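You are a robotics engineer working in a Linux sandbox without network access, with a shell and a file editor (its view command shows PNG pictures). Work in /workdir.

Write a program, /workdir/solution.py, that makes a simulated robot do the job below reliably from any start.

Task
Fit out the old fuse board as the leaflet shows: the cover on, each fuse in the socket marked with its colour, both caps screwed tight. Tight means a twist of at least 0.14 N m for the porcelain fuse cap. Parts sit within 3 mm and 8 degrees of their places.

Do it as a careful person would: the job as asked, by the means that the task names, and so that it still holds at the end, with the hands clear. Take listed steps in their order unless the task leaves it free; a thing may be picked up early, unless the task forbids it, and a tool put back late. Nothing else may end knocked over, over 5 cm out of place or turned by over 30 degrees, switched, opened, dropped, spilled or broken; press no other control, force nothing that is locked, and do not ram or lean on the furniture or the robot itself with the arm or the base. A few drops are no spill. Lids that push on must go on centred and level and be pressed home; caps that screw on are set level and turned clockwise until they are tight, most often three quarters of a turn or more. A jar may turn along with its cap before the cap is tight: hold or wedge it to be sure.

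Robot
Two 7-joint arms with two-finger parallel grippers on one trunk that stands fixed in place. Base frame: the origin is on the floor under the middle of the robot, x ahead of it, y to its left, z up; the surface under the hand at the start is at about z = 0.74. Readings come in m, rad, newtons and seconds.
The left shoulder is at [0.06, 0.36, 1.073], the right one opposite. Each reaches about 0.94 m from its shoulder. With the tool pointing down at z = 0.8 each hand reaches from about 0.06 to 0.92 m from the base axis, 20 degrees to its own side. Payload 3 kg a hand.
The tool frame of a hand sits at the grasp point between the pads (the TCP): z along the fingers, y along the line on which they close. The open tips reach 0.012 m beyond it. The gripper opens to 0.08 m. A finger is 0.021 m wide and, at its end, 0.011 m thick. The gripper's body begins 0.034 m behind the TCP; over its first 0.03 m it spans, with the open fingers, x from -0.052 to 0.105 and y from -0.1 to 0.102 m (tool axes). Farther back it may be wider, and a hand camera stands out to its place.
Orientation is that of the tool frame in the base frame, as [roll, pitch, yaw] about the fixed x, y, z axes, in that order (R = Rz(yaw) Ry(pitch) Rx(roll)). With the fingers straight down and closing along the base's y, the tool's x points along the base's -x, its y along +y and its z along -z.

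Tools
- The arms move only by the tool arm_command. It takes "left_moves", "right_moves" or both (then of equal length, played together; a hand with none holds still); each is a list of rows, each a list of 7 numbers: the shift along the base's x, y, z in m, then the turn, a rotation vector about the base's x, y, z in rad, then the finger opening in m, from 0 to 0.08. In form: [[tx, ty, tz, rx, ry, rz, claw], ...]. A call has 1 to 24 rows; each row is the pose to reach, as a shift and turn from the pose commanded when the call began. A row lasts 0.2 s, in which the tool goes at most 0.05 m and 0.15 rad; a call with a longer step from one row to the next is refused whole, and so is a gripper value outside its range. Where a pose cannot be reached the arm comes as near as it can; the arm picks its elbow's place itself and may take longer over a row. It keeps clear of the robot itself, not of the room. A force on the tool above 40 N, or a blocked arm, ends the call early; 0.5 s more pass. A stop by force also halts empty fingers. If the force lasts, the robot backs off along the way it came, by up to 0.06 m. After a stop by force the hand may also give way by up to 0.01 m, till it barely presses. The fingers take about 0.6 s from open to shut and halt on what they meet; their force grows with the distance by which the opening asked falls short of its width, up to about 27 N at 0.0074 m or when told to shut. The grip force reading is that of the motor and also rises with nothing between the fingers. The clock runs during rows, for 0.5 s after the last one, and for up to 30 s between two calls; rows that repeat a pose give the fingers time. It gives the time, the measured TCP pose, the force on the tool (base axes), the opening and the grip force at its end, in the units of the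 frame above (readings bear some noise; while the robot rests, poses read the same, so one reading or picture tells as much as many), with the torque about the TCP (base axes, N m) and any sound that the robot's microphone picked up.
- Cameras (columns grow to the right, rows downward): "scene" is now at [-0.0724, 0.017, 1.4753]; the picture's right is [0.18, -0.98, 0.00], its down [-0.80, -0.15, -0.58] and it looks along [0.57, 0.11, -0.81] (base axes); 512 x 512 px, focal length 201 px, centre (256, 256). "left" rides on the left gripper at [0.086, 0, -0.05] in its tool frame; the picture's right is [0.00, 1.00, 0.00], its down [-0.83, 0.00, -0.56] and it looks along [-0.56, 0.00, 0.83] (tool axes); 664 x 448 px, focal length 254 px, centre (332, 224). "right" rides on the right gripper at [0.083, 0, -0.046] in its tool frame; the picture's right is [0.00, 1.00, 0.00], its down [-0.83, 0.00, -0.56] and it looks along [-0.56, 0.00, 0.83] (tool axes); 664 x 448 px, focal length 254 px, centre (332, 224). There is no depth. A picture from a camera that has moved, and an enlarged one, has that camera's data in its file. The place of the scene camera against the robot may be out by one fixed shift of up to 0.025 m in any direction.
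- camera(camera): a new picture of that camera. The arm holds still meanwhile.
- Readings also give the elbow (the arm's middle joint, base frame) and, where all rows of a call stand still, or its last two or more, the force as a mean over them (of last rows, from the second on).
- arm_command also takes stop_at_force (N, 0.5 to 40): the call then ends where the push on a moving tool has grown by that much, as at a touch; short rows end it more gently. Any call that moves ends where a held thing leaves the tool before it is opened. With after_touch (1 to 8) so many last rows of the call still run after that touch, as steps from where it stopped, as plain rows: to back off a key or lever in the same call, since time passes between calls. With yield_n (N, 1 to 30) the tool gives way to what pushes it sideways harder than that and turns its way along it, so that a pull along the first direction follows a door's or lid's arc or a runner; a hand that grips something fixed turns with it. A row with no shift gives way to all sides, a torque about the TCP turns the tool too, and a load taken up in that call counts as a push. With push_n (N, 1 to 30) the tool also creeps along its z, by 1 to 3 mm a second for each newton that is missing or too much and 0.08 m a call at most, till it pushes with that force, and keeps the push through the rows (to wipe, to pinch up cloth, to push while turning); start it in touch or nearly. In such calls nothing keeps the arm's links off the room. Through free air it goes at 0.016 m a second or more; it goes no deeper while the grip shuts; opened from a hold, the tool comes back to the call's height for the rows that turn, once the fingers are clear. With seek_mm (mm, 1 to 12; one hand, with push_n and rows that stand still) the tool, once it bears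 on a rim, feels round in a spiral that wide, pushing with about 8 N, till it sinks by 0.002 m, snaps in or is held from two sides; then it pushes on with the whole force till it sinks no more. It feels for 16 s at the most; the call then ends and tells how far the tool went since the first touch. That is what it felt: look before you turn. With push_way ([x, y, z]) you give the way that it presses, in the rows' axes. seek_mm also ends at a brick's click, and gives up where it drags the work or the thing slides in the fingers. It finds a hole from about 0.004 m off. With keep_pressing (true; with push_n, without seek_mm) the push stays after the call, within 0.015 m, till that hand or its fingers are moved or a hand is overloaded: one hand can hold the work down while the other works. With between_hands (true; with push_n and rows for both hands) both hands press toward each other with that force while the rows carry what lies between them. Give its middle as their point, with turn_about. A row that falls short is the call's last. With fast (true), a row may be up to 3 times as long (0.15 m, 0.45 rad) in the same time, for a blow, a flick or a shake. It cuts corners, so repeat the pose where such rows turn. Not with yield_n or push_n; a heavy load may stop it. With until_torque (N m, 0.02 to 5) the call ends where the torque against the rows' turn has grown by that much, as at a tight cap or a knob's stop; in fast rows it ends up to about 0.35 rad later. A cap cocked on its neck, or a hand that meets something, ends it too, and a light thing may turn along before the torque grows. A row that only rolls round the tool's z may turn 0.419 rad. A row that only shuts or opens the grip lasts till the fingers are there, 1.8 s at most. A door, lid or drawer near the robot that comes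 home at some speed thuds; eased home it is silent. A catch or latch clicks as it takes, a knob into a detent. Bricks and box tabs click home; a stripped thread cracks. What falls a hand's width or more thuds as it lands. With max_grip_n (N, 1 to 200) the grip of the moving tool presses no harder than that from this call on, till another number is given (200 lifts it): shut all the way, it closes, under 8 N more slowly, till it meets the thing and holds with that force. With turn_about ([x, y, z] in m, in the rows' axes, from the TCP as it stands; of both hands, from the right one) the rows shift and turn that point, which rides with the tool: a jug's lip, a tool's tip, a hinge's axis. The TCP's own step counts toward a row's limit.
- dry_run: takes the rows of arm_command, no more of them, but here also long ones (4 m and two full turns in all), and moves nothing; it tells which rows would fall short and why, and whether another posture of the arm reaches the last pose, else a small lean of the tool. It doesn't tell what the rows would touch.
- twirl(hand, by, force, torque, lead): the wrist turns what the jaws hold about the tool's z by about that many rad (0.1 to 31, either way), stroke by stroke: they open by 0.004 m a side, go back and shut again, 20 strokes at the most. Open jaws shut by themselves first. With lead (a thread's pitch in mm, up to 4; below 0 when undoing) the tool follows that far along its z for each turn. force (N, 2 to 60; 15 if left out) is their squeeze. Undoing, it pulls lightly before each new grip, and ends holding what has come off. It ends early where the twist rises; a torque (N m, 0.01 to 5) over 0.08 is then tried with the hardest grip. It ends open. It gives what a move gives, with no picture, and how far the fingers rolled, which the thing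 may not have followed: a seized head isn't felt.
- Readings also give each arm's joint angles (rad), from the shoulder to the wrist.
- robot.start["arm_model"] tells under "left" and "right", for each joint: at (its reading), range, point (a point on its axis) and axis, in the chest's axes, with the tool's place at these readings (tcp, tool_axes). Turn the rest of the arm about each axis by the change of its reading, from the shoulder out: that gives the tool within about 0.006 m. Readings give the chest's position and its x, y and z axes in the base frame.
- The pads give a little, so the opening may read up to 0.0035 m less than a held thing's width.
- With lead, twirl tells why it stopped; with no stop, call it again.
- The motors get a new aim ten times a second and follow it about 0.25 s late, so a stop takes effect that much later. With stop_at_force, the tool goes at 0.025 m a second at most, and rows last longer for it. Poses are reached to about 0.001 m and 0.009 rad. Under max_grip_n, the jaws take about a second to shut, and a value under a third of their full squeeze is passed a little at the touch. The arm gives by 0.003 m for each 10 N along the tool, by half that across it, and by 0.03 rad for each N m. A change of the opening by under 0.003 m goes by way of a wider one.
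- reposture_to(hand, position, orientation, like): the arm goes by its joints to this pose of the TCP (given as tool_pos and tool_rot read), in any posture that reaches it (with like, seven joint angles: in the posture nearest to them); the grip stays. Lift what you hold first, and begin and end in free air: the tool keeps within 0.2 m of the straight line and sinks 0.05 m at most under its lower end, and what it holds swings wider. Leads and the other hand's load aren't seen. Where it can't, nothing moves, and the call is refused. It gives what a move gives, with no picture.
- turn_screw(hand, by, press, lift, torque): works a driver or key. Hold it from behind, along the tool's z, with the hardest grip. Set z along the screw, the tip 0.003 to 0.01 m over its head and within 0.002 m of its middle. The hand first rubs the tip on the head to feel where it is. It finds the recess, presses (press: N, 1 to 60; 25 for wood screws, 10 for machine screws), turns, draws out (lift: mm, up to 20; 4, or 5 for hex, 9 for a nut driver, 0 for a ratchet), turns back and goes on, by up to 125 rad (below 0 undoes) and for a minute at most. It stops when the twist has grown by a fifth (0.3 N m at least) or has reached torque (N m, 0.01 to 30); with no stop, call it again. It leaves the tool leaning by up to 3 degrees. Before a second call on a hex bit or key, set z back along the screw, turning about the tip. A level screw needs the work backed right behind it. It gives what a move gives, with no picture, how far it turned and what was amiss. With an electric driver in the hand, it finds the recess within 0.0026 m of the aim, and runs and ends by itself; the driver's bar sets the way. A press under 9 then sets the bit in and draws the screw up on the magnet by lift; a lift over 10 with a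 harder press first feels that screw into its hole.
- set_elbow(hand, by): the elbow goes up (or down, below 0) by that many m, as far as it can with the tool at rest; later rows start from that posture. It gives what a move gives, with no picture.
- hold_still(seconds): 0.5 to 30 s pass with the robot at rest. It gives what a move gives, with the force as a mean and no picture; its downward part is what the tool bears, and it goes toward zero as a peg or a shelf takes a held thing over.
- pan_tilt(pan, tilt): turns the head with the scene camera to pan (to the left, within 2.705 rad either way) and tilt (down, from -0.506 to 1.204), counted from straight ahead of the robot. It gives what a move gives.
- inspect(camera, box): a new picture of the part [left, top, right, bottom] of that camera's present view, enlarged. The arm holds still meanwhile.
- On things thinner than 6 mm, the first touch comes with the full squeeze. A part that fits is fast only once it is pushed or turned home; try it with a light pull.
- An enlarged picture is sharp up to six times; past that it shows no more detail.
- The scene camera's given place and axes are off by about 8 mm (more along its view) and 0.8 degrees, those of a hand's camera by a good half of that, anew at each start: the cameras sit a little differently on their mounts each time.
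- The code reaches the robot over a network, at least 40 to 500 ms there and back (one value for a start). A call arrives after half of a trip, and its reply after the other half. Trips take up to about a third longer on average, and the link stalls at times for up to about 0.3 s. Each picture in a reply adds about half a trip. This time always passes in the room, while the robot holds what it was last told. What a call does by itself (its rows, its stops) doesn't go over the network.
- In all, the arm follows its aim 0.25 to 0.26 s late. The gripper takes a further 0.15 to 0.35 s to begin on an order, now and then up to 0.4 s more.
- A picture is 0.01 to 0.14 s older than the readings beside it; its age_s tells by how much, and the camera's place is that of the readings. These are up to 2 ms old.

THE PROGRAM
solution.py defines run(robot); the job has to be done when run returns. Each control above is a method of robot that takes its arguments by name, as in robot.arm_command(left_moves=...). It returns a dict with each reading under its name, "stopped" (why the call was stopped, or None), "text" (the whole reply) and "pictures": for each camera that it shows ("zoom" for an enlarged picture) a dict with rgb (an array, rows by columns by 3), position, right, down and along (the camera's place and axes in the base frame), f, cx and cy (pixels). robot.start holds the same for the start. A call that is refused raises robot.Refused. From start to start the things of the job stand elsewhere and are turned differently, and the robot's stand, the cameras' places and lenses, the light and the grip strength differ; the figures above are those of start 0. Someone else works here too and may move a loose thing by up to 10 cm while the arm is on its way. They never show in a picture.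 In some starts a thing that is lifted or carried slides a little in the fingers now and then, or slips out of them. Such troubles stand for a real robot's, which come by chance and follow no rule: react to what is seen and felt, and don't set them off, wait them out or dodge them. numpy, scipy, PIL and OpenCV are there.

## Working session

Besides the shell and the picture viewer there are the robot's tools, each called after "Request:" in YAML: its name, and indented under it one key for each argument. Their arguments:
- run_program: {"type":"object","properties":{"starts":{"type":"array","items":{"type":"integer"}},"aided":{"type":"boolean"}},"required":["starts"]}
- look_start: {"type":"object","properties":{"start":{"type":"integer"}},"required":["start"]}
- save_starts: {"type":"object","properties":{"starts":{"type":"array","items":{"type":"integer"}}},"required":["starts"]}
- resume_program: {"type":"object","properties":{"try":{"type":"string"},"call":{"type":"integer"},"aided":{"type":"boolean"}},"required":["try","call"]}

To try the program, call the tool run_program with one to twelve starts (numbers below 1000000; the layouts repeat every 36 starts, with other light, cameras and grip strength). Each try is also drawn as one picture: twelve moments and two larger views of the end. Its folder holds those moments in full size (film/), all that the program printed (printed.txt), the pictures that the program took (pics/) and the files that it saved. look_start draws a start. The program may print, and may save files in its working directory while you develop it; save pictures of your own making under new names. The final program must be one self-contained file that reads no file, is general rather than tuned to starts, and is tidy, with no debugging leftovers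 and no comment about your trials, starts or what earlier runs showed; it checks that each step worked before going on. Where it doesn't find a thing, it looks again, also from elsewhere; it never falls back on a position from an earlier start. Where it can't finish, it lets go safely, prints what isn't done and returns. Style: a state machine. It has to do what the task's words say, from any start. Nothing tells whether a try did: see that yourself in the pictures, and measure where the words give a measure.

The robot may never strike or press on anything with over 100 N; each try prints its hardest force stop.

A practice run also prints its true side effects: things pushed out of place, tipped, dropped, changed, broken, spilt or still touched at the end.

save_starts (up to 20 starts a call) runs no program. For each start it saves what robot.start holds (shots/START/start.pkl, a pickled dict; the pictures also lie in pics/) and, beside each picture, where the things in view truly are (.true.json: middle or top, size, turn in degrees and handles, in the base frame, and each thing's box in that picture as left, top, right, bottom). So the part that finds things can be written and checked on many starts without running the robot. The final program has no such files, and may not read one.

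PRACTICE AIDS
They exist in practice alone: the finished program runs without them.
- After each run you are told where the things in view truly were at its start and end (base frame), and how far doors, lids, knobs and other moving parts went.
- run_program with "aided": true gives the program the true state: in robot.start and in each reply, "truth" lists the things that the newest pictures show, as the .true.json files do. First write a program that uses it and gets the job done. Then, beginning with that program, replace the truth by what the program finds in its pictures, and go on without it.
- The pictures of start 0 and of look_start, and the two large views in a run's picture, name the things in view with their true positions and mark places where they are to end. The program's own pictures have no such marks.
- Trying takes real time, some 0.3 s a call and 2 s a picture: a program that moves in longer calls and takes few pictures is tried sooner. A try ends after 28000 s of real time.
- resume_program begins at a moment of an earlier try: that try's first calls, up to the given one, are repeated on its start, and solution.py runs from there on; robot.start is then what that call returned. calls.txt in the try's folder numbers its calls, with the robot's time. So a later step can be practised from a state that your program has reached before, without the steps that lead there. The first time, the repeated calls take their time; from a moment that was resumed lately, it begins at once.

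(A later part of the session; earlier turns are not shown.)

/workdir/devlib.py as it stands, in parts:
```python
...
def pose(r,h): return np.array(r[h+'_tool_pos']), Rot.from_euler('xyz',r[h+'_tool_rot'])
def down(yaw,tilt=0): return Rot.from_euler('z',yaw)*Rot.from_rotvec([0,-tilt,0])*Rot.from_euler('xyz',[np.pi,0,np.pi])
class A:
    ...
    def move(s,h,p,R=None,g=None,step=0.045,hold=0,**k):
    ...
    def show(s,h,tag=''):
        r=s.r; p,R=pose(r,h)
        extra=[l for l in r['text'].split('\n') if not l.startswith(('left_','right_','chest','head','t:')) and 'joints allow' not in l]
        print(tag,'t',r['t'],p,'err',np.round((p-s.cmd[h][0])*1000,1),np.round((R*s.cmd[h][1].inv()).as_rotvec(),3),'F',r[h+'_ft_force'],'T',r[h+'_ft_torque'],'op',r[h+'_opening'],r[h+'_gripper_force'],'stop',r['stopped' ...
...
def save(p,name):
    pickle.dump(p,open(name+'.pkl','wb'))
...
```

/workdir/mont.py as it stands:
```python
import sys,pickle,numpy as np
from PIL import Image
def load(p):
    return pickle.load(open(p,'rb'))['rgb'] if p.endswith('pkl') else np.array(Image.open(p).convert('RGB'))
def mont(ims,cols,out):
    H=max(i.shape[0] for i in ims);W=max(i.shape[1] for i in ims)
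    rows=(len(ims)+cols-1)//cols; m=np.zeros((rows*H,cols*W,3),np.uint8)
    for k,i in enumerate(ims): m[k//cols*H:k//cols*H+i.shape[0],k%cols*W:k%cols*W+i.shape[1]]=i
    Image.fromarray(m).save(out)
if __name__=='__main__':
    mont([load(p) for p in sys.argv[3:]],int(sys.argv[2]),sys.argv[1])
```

View /workdir/pics/m1.png

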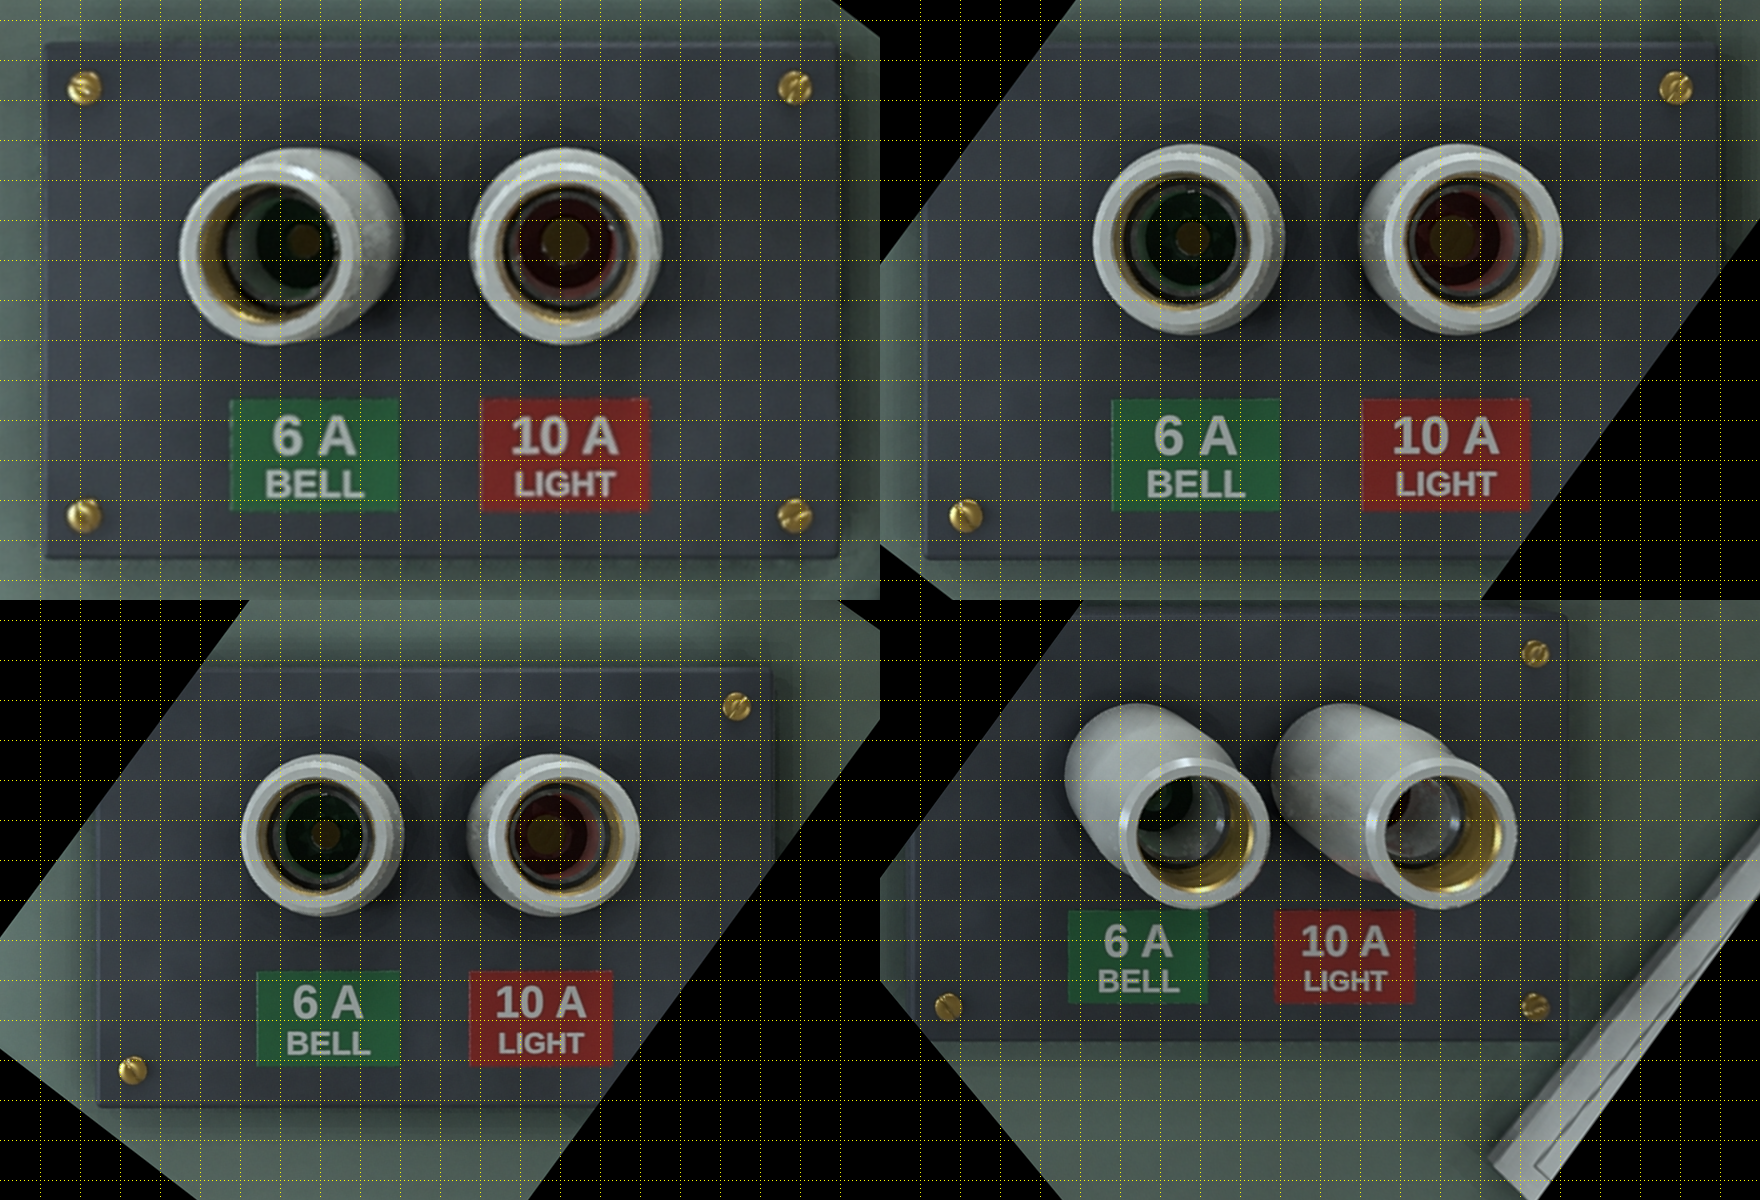

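```bash
cd /workdir && cat > body.py <<'E'
def run(robot):
    a=A(robot); h='right'
    a.move('left',[0.5,0.35,1.05],down(0))
    rng=np.random.default_rng(0)
    def err(p,R):
        q,Q=pose(a.r,h); return p-q,(R*Q.inv()).as_rotvec()
    def cmd(rows,**k):
        a.r=robot.arm_command(right_moves=[list(map(float,r)) for r in rows],**k)
    def pr(tag,p,R):
        e,w=err(p,R); print(tag,np.round(-e*1000,1),np.round(-w*1000,0),end=' | ')
    for trial in range(12):
        p=np.array([rng.uniform(0.4,0.6),rng.uniform(-0.3,0.0),rng.uniform(0.88,0.95)]); R=down(rng.uniform(-0.6,1.2))
        e,w=err(p,R); n=int(max(np.linalg.norm(e)/0.03,np.linalg.norm(w)/0.1))+3
        mode=trial%3
        ss=np.arange(1,n+1)/n
        if mode: ss=1-(1-ss)**1.5
        cmd([np.r_[e*s,w*s,0.08] for s in ss]); print('\nmode',mode,end=' '); pr('',p,R)
        for k in range(4):
            e,w=err(p,R)
            if mode==0: cmd([np.r_[e,w,0.08]])
            elif mode==1: cmd([np.r_[e*s,w*s,0.08] for s in (0.33,0.66,1)])
            else: cmd([np.r_[e*s*0.6,w*s*0.6,0.08] for s in (0.5,1)])
            pr('',p,R)
        for k in range(2):
            p=p-[0,0,0.03]; e,w=err(p,R)
            if k==0: cmd([np.r_[e*s,w*s,0.08] for s in np.arange(1,7)/6])
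            else: cmd([np.r_[e*s,w*s,0.08] for s in np.arange(1,7)/6],stop_at_force=5)
            pr('dn',p,R)
E
cat devlib.py body.py > solution.py
```

```text
(no output)
```

Request:
run_program:
  starts: [17]

```text
start 17: the program ran to its end; ended at 125 s after 85 calls; force stops 0; side effects: none; picture: runs/007_start17/film.png
truly, at the start (base frame, m): slate fuse board middle [0.541, -0.178, 0.771], turned 36.0 degrees; two-hole fuse cover middle [0.579, 0.035, 0.758], turned 85.0 degrees; red bottle fuse middle [0.535, 0.178, 0.765], turned 46.0 degrees; green bottle fuse middle [0.466, 0.102, 0.765], turned -76.0 degrees; porcelain fuse cap middle [0.439, 0.049, 0.756], turned 120.0 degrees; porcelain fuse cap middle [0.363, -0.117, 0.756], turned 146.0 degrees; blue bottle fuse middle [0.43, 0.295, 0.771], turned 90.0 degrees; wooden fuse stand middle [0.43, 0.295, 0.753], turned -90.0 degrees; fuse board leaflet middle [0.788, -0.014, 0.873], turned -93.0 degrees; porcelain switch insert middle [0.44, -0.48, 0.764], turned -65.0 degrees; knurled brass ring middle [0.57, -0.53, 0.744], turned 90.0 degrees
truly, at the end (base frame, m): slate fuse board middle [0.541, -0.178, 0.771], turned 36.0 degrees; two-hole fuse cover middle [0.579, 0.035, 0.758], turned 85.0 degrees; red bottle fuse middle [0.535, 0.178, 0.765], turned 46.0 degrees; green bottle fuse middle [0.466, 0.102, 0.765], turned -76.0 degrees; porcelain fuse cap middle [0.439, 0.049, 0.756], turned 120.0 degrees; porcelain fuse cap middle [0.363, -0.117, 0.756], turned 146.0 degrees; blue bottle fuse middle [0.43, 0.295, 0.771], turned 90.0 degrees; fuse board leaflet middle [0.788, -0.014, 0.873], turned -93.0 degrees; wooden fuse stand middle [0.43, 0.295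, 0.753], turned -90.0 degrees
.5  0.2  1.4] [-3.  0.  1.] | dn [ 1.6 -0.5 -0.1] [ 7.  1. -0.] | 
mode 2  [-0.8  0.4 -0.1] [-4.  0.  3.] |  [-0.   0.6  0.1] [-5.  1.  3.] |  [-0.1  0.5  0.1] [ 4. -0. -6.] |  [-0.4  0.3 -0.9] [ 4. -0.  5.] |  [0.7 0.2 0.1] [-5. -1. -6.] | dn [-0.7 -0.   0.2] [ 4. -0.  3.] | dn [-0.3 -1.6  0.2] [ 4. -0.  3.] | 
mode 0  [ 3.1 -0.1  0.9] [-5.  6. -2.] |  [-0.7  0.7  0.2] [-0. -7. -5.] |  [-0.8  0.7 -0.2] [2. 4. 4.] |  [ 0.2  0.4 -1.2] [2. 4. 4.] |  [0.1 0.1 0.9] [-0. -7. -5.] | dn [-1.3  0.3 -0.6] [ 1.  4. -4.] | dn [-0.9 -1.2 -0.3] [2. 4. 3.] | 
mode 1  [ 0.4 -0.2 -0.3] [-3. -4. -0.] |  [ 0.5 -0.4 -0.2] [-1. -5. -0.] |  [-0.1 -0.   0.7] [ 0.  3. -0.] |  [-0.2 -0.1 -0.1] [ 0.  3. -0.] |  [ 0.8  0.3 -1.2] [-1. -3. -0.] | dn [-0.3  1.   0.2] [-1. -3. -0.] | dn [0.7 0.2 1.6] [-1.  4. -2.] | 
mode 2  [ 0.2 -1.1  0.7] [ 8. -3. -2.] |  [-0.8  0.4 -0.6] [-1. -1.  6.] |  [-0.5 -0.4 -0.3] [-1. -1.  4.] |  [-0.5 -0.3 -0.1] [-0.  3. -1.] |  [ 0.8 -0.6  1. ] [-0.  3. -1.] | dn [-0.9  1.  -1.7] [-1.  5. -1.] | dn [-0.3 -0.4 -0. ] [-2. -4. -1.] | 
mode 0  [ 1.1 -0.7  0.2] [6. 4. 9.] |  [-0.1  0.9 -0.4] [ 5. -7. -7.] |  [-0.3 -0.4  0.3] [-4.  3.  2.] |  [-0.3 -0.3  0.4] [-4.  3.  2.] |  [-0.2  0.6  0.4] [ 5.  2. -7.] | dn [ 0.7  0.7 -0.1] [ 4. -3.  0.] | dn [ 0.6 -1.3 -0.2] [-3. -3.  7.] | 
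mode 1  [-0.   0.7 -0.8] [-1.  2.  2.] |  [-0.6 -0.4 -0.3] [ 0.  2. -7.] |  [-0.1 -0.2  0. ] [0. 2. 2.] |  [-0.4 -0.   1. ] [0. 2. 2.] |  [0.3 1.2 0.8] [-3. -7.  2.] | dn [-0.7 -1.5 -0.3] [0. 2. 3.] | dn [1.4 0.5 0.2] [-2.  2. -7.] | 
mode 2  [-0.2  0.9 -0.9] [ 7. -2.  7.] |  [0.2 0.1 0.1] [-1.  0. -0.] |  [-0.4 -1.   0. ] [-2.  0. -0.] |  [-0.1  0.7  0. ] [-2.  0. -0.] |  [-0.2  0.6  0. ] [-2.  0. -0.] | dn [-0.3 -0.  -0.8] [-2.  0. -0.] | dn [-0.6 -1.1 -0.5] [ 7. -0. -2.] | 
mode 0  [1.4 2.1 1.7] [ 4.  2. -2.] |  [-0.2 -0.7 -0.4] [-3. -4.  4.] |  [ 0.  -0.6 -0.3] [-3. -4.  4.] |  [ 0.5 -0.2 -0.1] [-2.  6. -5.] |  [ 0.2 -0.1 -0.2] [6. 4. 4.] | dn [-1.4 -0.5 -0.1] [ 2. -2.  4.] | dn [-0.1  0.5  0.8] [-9. -0. -7.] | 
mode 1  [0.6 0.1 0.9] [ 2. -5.  0.] |  [-0.3 -0.8 -1.2] [4. 4. 0.] |  [-0.2  0.3 -0.3] [ 2. -3.  0.] |  [-0.4 -0.7  0.7] [ 2. -3.  0.] |  [ 0.5  0.8 -0.2] [-6.  5.  0.] | dn [-0.6  0.6 -1.3] [ 2. -3.  0.] | dn [-0.4 -0.7  0.5] [ 2. -3.  0.] | 
mode 2  [ 0.6 -1.7 -1. ] [-6.  3.  2.] |  [1.1 0.4 1. ] [-4.  4.  2.] |  [0.4 0.2 0.7] [6. 1. 2.] |  [0.4 1.3 0.7] [3. 2. 2.] |  [ 1.3 -1.4 -0.8] [-4.  4. -7.] | dn [-0.8  1.8  0.3] [ 2. -7.  2.] | dn [-0.7  0.2 -1.1] [-4. -0.  2.] |
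```

```bash
cd /workdir && cat $(ls -d runs/* | tail -1)/printed.txt | sed 's/  */ /g'
```

```text
mode 0 [-0.2 1.7 1.1] [-0. 3. -0.] | [ 0.4 -1.9 -0.8] [-1. -5. 2.] | [-0.5 -0.4 -0.8] [1. 4. 2.] | [ 0.1 -0.4 0.3] [-1. -2. -5.] | [ 0. 0.7 -0.1] [-1. -2. 5.] | dn [-0.6 0.9 -1. ] [-1. 1. -4.] | dn [0.7 0.1 1.7] [ 4. -1. 3.] | 
mode 1 [-1.4 -0.6 -0.3] [-3. 0. 1.] | [ 0.9 -1.3 0.1] [-3. 0. -1.] | [0.9 0.6 0.2] [-3. 0. -1.] | [ 0. -0.2 -0.6] [ 6. -1. -0.] | [-0.1 0.8 -0.8] [-3. 0. -0.] | dn [-1.5 0.2 1.4] [-3. 0. 1.] | dn [ 1.6 -0.5 -0.1] [ 7. 1. -0.] | 
mode 2 [-0.8 0.4 -0.1] [-4. 0. 3.] | [-0. 0.6 0.1] [-5. 1. 3.] | [-0.1 0.5 0.1] [ 4. -0. -6.] | [-0.4 0.3 -0.9] [ 4. -0. 5.] | [0.7 0.2 0.1] [-5. -1. -6.] | dn [-0.7 -0. 0.2] [ 4. -0. 3.] | dn [-0.3 -1.6 0.2] [ 4. -0. 3.] | 
mode 0 [ 3.1 -0.1 0.9] [-5. 6. -2.] | [-0.7 0.7 0.2] [-0. -7. -5.] | [-0.8 0.7 -0.2] [2. 4. 4.] | [ 0.2 0.4 -1.2] [2. 4. 4.] | [0.1 0.1 0.9] [-0. -7. -5.] | dn [-1.3 0.3 -0.6] [ 1. 4. -4.] | dn [-0.9 -1.2 -0.3] [2. 4. 3.] | 
mode 1 [ 0.4 -0.2 -0.3] [-3. -4. -0.] | [ 0.5 -0.4 -0.2] [-1. -5. -0.] | [-0.1 -0. 0.7] [ 0. 3. -0.] | [-0.2 -0.1 -0.1] [ 0. 3. -0.] | [ 0.8 0.3 -1.2] [-1. -3. -0.] | dn [-0.3 1. 0.2] [-1. -3. -0.] | dn [0.7 0.2 1.6] [-1. 4. -2.] | 
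mode 2 [ 0.2 -1.1 0.7] [ 8. -3. -2.] | [-0.8 0.4 -0.6] [-1. -1. 6.] | [-0.5 -0.4 -0.3] [-1. -1. 4.] | [-0.5 -0.3 -0.1] [-0. 3. -1.] | [ 0.8 -0.6 1. ] [-0. 3. -1.] | dn [-0.9 1. -1.7] [-1. 5. -1.] | dn [-0.3 -0.4 -0. ] [-2. -4. -1.] | 
mode 0 [ 1.1 -0.7 0.2] [6. 4. 9.] | [-0.1 0.9 -0.4] [ 5. -7. -7.] | [-0.3 -0.4 0.3] [-4. 3. 2.] | [-0.3 -0.3 0.4] [-4. 3. 2.] | [-0.2 0.6 0.4] [ 5. 2. -7.] | dn [ 0.7 0.7 -0.1] [ 4. -3. 0.] | dn [ 0.6 -1.3 -0.2] [-3. -3. 7.] | 
mode 1 [-0. 0.7 -0.8] [-1. 2. 2.] | [-0.6 -0.4 -0.3] [ 0. 2. -7.] | [-0.1 -0.2 0. ] [0. 2. 2.] | [-0.4 -0. 1. ] [0. 2. 2.] | [0.3 1.2 0.8] [-3. -7. 2.] | dn [-0.7 -1.5 -0.3] [0. 2. 3.] | dn [1.4 0.5 0.2] [-2. 2. -7.] | 
mode 2 [-0.2 0.9 -0.9] [ 7. -2. 7.] | [0.2 0.1 0.1] [-1. 0. -0.] | [-0.4 -1. 0. ] [-2. 0. -0.] | [-0.1 0.7 0. ] [-2. 0. -0.] | [-0.2 0.6 0. ] [-2. 0. -0.] | dn [-0.3 -0. -0.8] [-2. 0. -0.] | dn [-0.6 -1.1 -0.5] [ 7. -0. -2.] | 
mode 0 [1.4 2.1 1.7] [ 4. 2. -2.] | [-0.2 -0.7 -0.4] [-3. -4. 4.] | [ 0. -0.6 -0.3] [-3. -4. 4.] | [ 0.5 -0.2 -0.1] [-2. 6. -5.] | [ 0.2 -0.1 -0.2] [6. 4. 4.] | dn [-1.4 -0.5 -0.1] [ 2. -2. 4.] | dn [-0.1 0.5 0.8] [-9. -0. -7.] | 
mode 1 [0.6 0.1 0.9] [ 2. -5. 0.] | [-0.3 -0.8 -1.2] [4. 4. 0.] | [-0.2 0.3 -0.3] [ 2. -3. 0.] | [-0.4 -0.7 0.7] [ 2. -3. 0.] | [ 0.5 0.8 -0.2] [-6. 5. 0.] | dn [-0.6 0.6 -1.3] [ 2. -3. 0.] | dn [-0.4 -0.7 0.5] [ 2. -3. 0.] | 
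mode 2 [ 0.6 -1.7 -1. ] [-6. 3. 2.] | [1.1 0.4 1. ] [-4. 4. 2.] | [0.4 0.2 0.7] [6. 1. 2.] | [0.4 1.3 0.7] [3. 2. 2.] | [ 1.3 -1.4 -0.8] [-4. 4. -7.] | dn [-0.8 1.8 0.3] [ 2. -7. 2.] | dn [-0.7 0.2 -1.1] [-4. -0. 2.] | 
```

```bash
cd /workdir && cat >> devlib.py <<'E'
class B(A):
    def go(s,h,p,R=None,g=None,step=0.03,fine=0,**k):
        q,Q=pose(s.r,h)
        if R is None: R=s.cmd[h][1]
        if g is None: g=s.g[h]
        p=np.array(p,float)
        for i in range(1+(6 if fine else 0)):
            q,Q=pose(s.r,h); e=p-q; w=(R*Q.inv()).as_rotvec()
            if i and np.linalg.norm(e[:2])<fine and abs(e[2])<0.001: break
            if i: e=e*0.7; w=w*(np.linalg.norm(w)>0.008)
            n=min(24,int(max(np.linalg.norm(e)/step,np.linalg.norm(w)/0.12))+1)
            s.r=s.robot.arm_command(**{h+'_moves':[list(map(float,np.r_[e*(j+1)/n,w*(j+1)/n,g])) for j in range(n)]},**k)
            if s.r['stopped']: break
        s.g[h]=g; s.cmd[h]=(p,R); return s.r
    def grip(s,h,g,n=1,**k):
        s.r=s.robot.arm_command(**{h+'_moves':[[0,0,0,0,0,0,g]]*n},**k); s.g[h]=g
    def rel(s,h,rows,**k):
        s.r=s.robot.arm_command(**{h+'_moves':[list(map(float,r))+[s.g[h]] for r in rows]},**k)
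    def pic(s,h,name,pt=None,zoom=4,full=True):
        r=s.robot.camera(camera=h); p=dict(r['pictures'][h]); p['reading']={k:v for k,v in s.r.items() if k not in('pictures',)}; p['hand']=h; save(p,name)
        if pt is not None:
            v=np.array(pt)-p['position']; u=p['cx']+p['f']*v@p['right']/(v@p['along']); w=p['cy']+p['f']*v@p['down']/(v@p['along'])
            W,H=664/zoom,448/zoom; u=min(max(u,W/2),664-W/2); w=min(max(w,H/2),448-H/2)
            r=s.robot.inspect(camera=h,box=[int(u-W/2),int(w-H/2),int(u+W/2),int(w+H/2)]); q=dict(r['pictures']['zoom']); q['reading']=p['reading']; q['hand']=h; save(q,name+'z')
E
cat > body.py <<'E'
def run(robot):
    a=B(robot); h='right'
    a.go('left',[0.45,0.42,1.05],down(0))
    by=np.radians(36.2); Rb=Rot.from_euler('z',by); bc=np.array([0.5411,-0.1781,0])
    cov=np.array([0.579,0.035,0]); Z=np.array([0,0,1.])
    a.go(h,cov+0.98*Z-[0.05,0.1,0],down(1.0))
    a.go(h,cov+0.86*Z,down(np.radians(85))); a.pic(h,'c0',cov+0.776*Z,2)
    a.go(h,cov+0.795*Z,fine=0.0005); a.pic(h,'c1')
    a.go(h,cov+0.765*Z,stop_at_force=5,step=0.005); a.show(h,'down'); a.pic(h,'c2')
    a.grip(h,0); a.show(h,'grip')
    a.go(h,cov+0.86*Z); a.show(h,'lift'); a.pic(h,'c3')
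    t=bc+Rb.apply([0,0.016,0])
    a.go(h,t+0.86*Z,down(by)); a.pic(h,'c4')
    a.go(h,t+0.835*Z,fine=0.0005); a.show(h,'hover'); a.pic(h,'c5')
    a.go(h,t+0.78*Z,stop_at_force=6,step=0.004); a.show(h,'put'); a.pic(h,'c6')
    a.grip(h,0.08); a.show(h,'open')
    a.go(h,t+0.88*Z); a.pic(h,'c7',t+0.8*Z,2)
    for name,f,sx in (('g',np.array([0.466,0.102,0]),-0.031),('r',np.array([0.535,0.178,0]),0.031)):
        a.go(h,f+0.88*Z,down(0.9),g=0.045)
        a.go(h,f+0.81*Z,fine=0.0005);  a.pic(h,name+'0',f+0.78*Z,2.5)
        a.go(h,f+0.782*Z,fine=0.0005,step=0.005); a.show(h,'down'); a.pic(h,name+'1',f+0.77*Z,2.5)
        a.grip(h,0); a.show(h,'grip')
        a.go(h,f+0.88*Z); a.show(h,'lift'); a.pic(h,name+'2',f+0.865*Z,2.5)
        t=bc+Rb.apply([sx,0.016,0])
        a.go(h,t+0.88*Z,down(by+np.pi/2))
        a.go(h,t+0.85*Z,fine=0.0005); a.show(h,'hover'); a.pic(h,name+'3',t+0.82*Z,2.5)
        a.go(h,t+0.80*Z,stop_at_force=4,step=0.004); a.show(h,'put'); a.pic(h,name+'4',t+0.81*Z,2.5)
        a.grip(h,0.035); a.show(h,'open')
        a.go(h,t+0.88*Z); a.pic(h,name+'5',t+0.8*Z,3)
E
cat devlib.py body.py > solution.py
```

```text
(no output)
```

Request:
run_program:
  starts: [17]

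```text
start 17: the program ran to its end; ended at 89 s after 97 calls; force stops 0; side effects: none; picture: runs/008_start17/film.png
truly, at the start (base frame, m): slate fuse board middle [0.541, -0.178, 0.771], turned 36.0 degrees; two-hole fuse cover middle [0.579, 0.035, 0.758], turned 85.0 degrees; red bottle fuse middle [0.535, 0.178, 0.765], turned 46.0 degrees; green bottle fuse middle [0.466, 0.102, 0.765], turned -76.0 degrees; porcelain fuse cap middle [0.439, 0.049, 0.756], turned 120.0 degrees; porcelain fuse cap middle [0.363, -0.117, 0.756], turned 146.0 degrees; blue bottle fuse middle [0.43, 0.295, 0.771], turned 90.0 degrees; wooden fuse stand middle [0.43, 0.295, 0.753], turned -90.0 degrees; fuse board leaflet middle [0.788, -0.014, 0.873], turned -93.0 degrees; porcelain switch insert middle [0.44, -0.48, 0.764], turned -65.0 degrees; knurled brass ring middle [0.57, -0.53, 0.744], turned 90.0 degrees
truly, at the end (base frame, m): slate fuse board middle [0.541, -0.178, 0.771], turned 36.0 degrees; two-hole fuse cover middle [0.531, -0.165, 0.779], turned 36.0 degrees; red bottle fuse middle [0.558, -0.147, 0.798], turned 120.0 degrees; green bottle fuse middle [0.504, -0.182, 0.8], turned -1.0 degrees; porcelain fuse cap middle [0.439, 0.049, 0.756], turned 120.0 degrees; porcelain fuse cap middle [0.363, -0.117, 0.756], turned 146.0 degrees; fuse board leaflet middle [0.788, -0.014, 0.873], turned -93.0 degrees; blue bottle fuse middle [0.43, 0.295, 0.771], turned 90.0 degrees; wooden fuse stand middle [0.43, 0.295, 0.753], turned -90.0 degrees; porcelain switch insert middle [0.44, -0.48, 0.764], turned -65.0 degrees
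[ 0.001 -0.003 -0.001] F [-0.5, 0.5, -0.6] T [0.0, 0.02, 0.0] op 0.0798 0.1 stop None []
down t 42.8 [0.4666 0.1014 0.7818] err [ 0.6 -0.6 -0.2] [ 0.003 -0.001  0.001] F [-1.0, -0.3, 0.3] T [-0.01, 0.01, -0.01] op 0.045 0.0 stop None []
grip t 44.8 [0.4663 0.1016 0.7818] err [ 0.3 -0.4 -0.2] [0.004 0.005 0.001] F [0.0, 0.7, 0.5] T [0.01, 0.03, -0.01] op 0.0199 43.9 stop None []
lift t 46.2 [0.4656 0.1007 0.88  ] err [-0.4 -1.3  0. ] [-0.001  0.003  0.001] F [-0.2, -0.5, 0.2] T [0.0, 0.0, -0.02] op 0.0199 44.1 stop None []
hover t 52.1 [ 0.5071 -0.1834  0.8495] err [ 0.5  0.1 -0.5] [0.001 0.002 0.007] F [0.0, 0.4, 0.1] T [-0.01, -0.02, 0.04] op 0.0199 44.0 stop None []
put t 54.9 [ 0.5077 -0.1843  0.8206] err [ 1.1 -0.8 20.6] [ 0.002  0.004 -0.003] F [0.1, 0.7, 0.1] T [-0.01, 0.0, 0.02] op 0.0199 43.9 stop stopped in row 9 (right hand): the force on the tool changed by as much as was asked; the commanded pose now lies on the row's line, as far along as the tool got ["stopped in row 9 (right hand): the force on the tool changed by as much as was asked; the commanded pose now lies on the row's line, as far along as the tool got"]
open t 56.4 [ 0.5077 -0.1844  0.8207] err [ 1.1 -0.9 20.7] [ 0.002  0.004 -0.003] F [0.4, 0.3, -0.2] T [0.02, -0.01, 0.0] op 0.0354 0.0 stop None []
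down t 74.0 [0.5344 0.1777 0.7817] err [-0.6 -0.3 -0.3] [ 0.006  0.001 -0.002] F [0.2, 0.2, -0.4] T [0.02, -0.01, 0.01] op 0.0452 0.1 stop None []
grip t 76.1 [0.5345 0.1777 0.7818] err [-0.5 -0.3 -0.2] [ 0.006  0.001 -0.002] F [-0.5, -0.9, -0.2] T [0.01, 0.01, 0.03] op 0.02 43.6 stop None []
lift t 77.6 [0.5374 0.1763 0.8818] err [ 2.4 -1.7  1.8] [-0.001  0.002 -0.003] F [0.3, -0.2, -0.1] T [-0.01, 0.01, 0.03] op 0.02 44.2 stop None []
hover t 82.6 [ 0.557  -0.1472  0.8495] err [ 0.3 -0.3 -0.5] [0.005 0.002 0.009] F [-0.4, -0.5, 0.3] T [0.02, 0.01, 0.01] op 0.02 43.7 stop None []
put t 85.5 [ 0.5564 -0.1472  0.8198] err [-0.3 -0.3 19.8] [ 0.003  0.    -0.   ] F [-0.9, 0.4, 0.6] T [0.0, -0.01, -0.01] op 0.02 44.2 stop stopped in row 10 (right hand): the force on the tool changed by as much as was asked; the commanded pose now lies on the row's line, as far along as the tool got ["stopped in row 10 (right hand): the force on the tool changed by as much as was asked; the commanded pose now lies on the row's line, as far along as the tool got"]
open t 87.0 [ 0.555  -0.1474  0.82  ] err [-1.7 -0.5 20. ] [-0.002  0.003 -0.   ] F [0.1, 0.2, 0.4] T [0.02, 0.01, -0.01] op 0.035 0.0 stop None []
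```

```bash
cd /workdir && R=$(ls -d runs/* | tail -1); cat $R/printed.txt | sed 's/  */ /g'; python3 mont.py pics/m1.png 3 $R/c0z.pkl $R/c[1-6].pkl $R/c7z.pkl $R/c7.pkl;  python3 mont.py pics/m2.png 3 $R/g?z.pkl $R/r?z.pkl
```

```text
down t 12.1 [0.5773 0.0372 0.7655] err [-1.7 2.2 0.5] [ 0.003 -0.002 0.002] F [-0.1, 0.0, -0.3] T [0.02, 0.01, 0.01] op 0.0799 0.0 stop None []
grip t 14.1 [0.5771 0.0372 0.7652] err [-1.9 2.2 0.2] [ 0.002 -0.002 -0.007] F [0.8, 0.4, -0.2] T [-0.02, 0.02, 0.01] op 0.0536 44.2 stop None []
lift t 15.6 [0.5787 0.0368 0.8635] err [-0.3 1.8 3.5] [-0.003 -0.003 0.002] F [0.0, -1.0, 0.7] T [0.04, 0.03, 0.03] op 0.0536 44.1 stop None []
hover t 23.8 [ 0.5323 -0.1649 0.8348] err [ 0.6 0.3 -0.2] [ 0. 0.003 -0.002] F [0.1, 0.4, -0.7] T [0.01, -0.01, 0.02] op 0.0536 44.2 stop None []
put t 27.3 [ 0.532 -0.1648 0.7889] err [0.3 0.4 8.9] [ 0.001 -0.003 -0.001] F [4.6, 2.2, -1.2] T [-0.01, 0.02, -0.03] op 0.0536 44.4 stop stopped in row 14 (right hand): the force on the tool changed by as much as was asked; the commanded pose now lies on the row's line, as far along as the tool got ["stopped in row 14 (right hand): the force on the tool changed by as much as was asked; the commanded pose now lies on the row's line, as far along as the tool got"]
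open t 28.7 [ 0.5297 -0.1655 0.7887] err [-2. -0.3 8.7] [ 0.001 -0.003 -0.001] F [-0.5, 0.5, -0.6] T [0.0, 0.02, 0.0] op 0.0798 0.1 stop None []
down t 42.8 [0.4666 0.1014 0.7818] err [ 0.6 -0.6 -0.2] [ 0.003 -0.001 0.001] F [-1.0, -0.3, 0.3] T [-0.01, 0.01, -0.01] op 0.045 0.0 stop None []
grip t 44.8 [0.4663 0.1016 0.7818] err [ 0.3 -0.4 -0.2] [0.004 0.005 0.001] F [0.0, 0.7, 0.5] T [0.01, 0.03, -0.01] op 0.0199 43.9 stop None []
lift t 46.2 [0.4656 0.1007 0.88 ] err [-0.4 -1.3 0. ] [-0.001 0.003 0.001] F [-0.2, -0.5, 0.2] T [0.0, 0.0, -0.02] op 0.0199 44.1 stop None []
hover t 52.1 [ 0.5071 -0.1834 0.8495] err [ 0.5 0.1 -0.5] [0.001 0.002 0.007] F [0.0, 0.4, 0.1] T [-0.01, -0.02, 0.04] op 0.0199 44.0 stop None []
put t 54.9 [ 0.5077 -0.1843 0.8206] err [ 1.1 -0.8 20.6] [ 0.002 0.004 -0.003] F [0.1, 0.7, 0.1] T [-0.01, 0.0, 0.02] op 0.0199 43.9 stop stopped in row 9 (right hand): the force on the tool changed by as much as was asked; the commanded pose now lies on the row's line, as far along as the tool got ["stopped in row 9 (right hand): the force on the tool changed by as much as was asked; the commanded pose now lies on the row's line, as far along as the tool got"]
open t 56.4 [ 0.5077 -0.1844 0.8207] err [ 1.1 -0.9 20.7] [ 0.002 0.004 -0.003] F [0.4, 0.3, -0.2] T [0.02, -0.01, 0.0] op 0.0354 0.0 stop None []
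down t 74.0 [0.5344 0.1777 0.7817] err [-0.6 -0.3 -0.3] [ 0.006 0.001 -0.002] F [0.2, 0.2, -0.4] T [0.02, -0.01, 0.01] op 0.0452 0.1 stop None []
grip t 76.1 [0.5345 0.1777 0.7818] err [-0.5 -0.3 -0.2] [ 0.006 0.001 -0.002] F [-0.5, -0.9, -0.2] T [0.01, 0.01, 0.03] op 0.02 43.6 stop None []
lift t 77.6 [0.5374 0.1763 0.8818] err [ 2.4 -1.7 1.8] [-0.001 0.002 -0.003] F [0.3, -0.2, -0.1] T [-0.01, 0.01, 0.03] op 0.02 44.2 stop None []
hover t 82.6 [ 0.557 -0.1472 0.8495] err [ 0.3 -0.3 -0.5] [0.005 0.002 0.009] F [-0.4, -0.5, 0.3] T [0.02, 0.01, 0.01] op 0.02 43.7 stop None []
put t 85.5 [ 0.5564 -0.1472 0.8198] err [-0.3 -0.3 19.8] [ 0.003 0. -0. ] F [-0.9, 0.4, 0.6] T [0.0, -0.01, -0.01] op 0.02 44.2 stop stopped in row 10 (right hand): the force on the tool changed by as much as was asked; the commanded pose now lies on the row's line, as far along as the tool got ["stopped in row 10 (right hand): the force on the tool changed by as much as was asked; the commanded pose now lies on the row's line, as far along as the tool got"]
open t 87.0 [ 0.555 -0.1474 0.82 ] err [-1.7 -0.5 20. ] [-0.002 0.003 -0. ] F [0.1, 0.2, 0.4] T [0.02, 0.01, -0.01] op 0.035 0.0 stop None []
```

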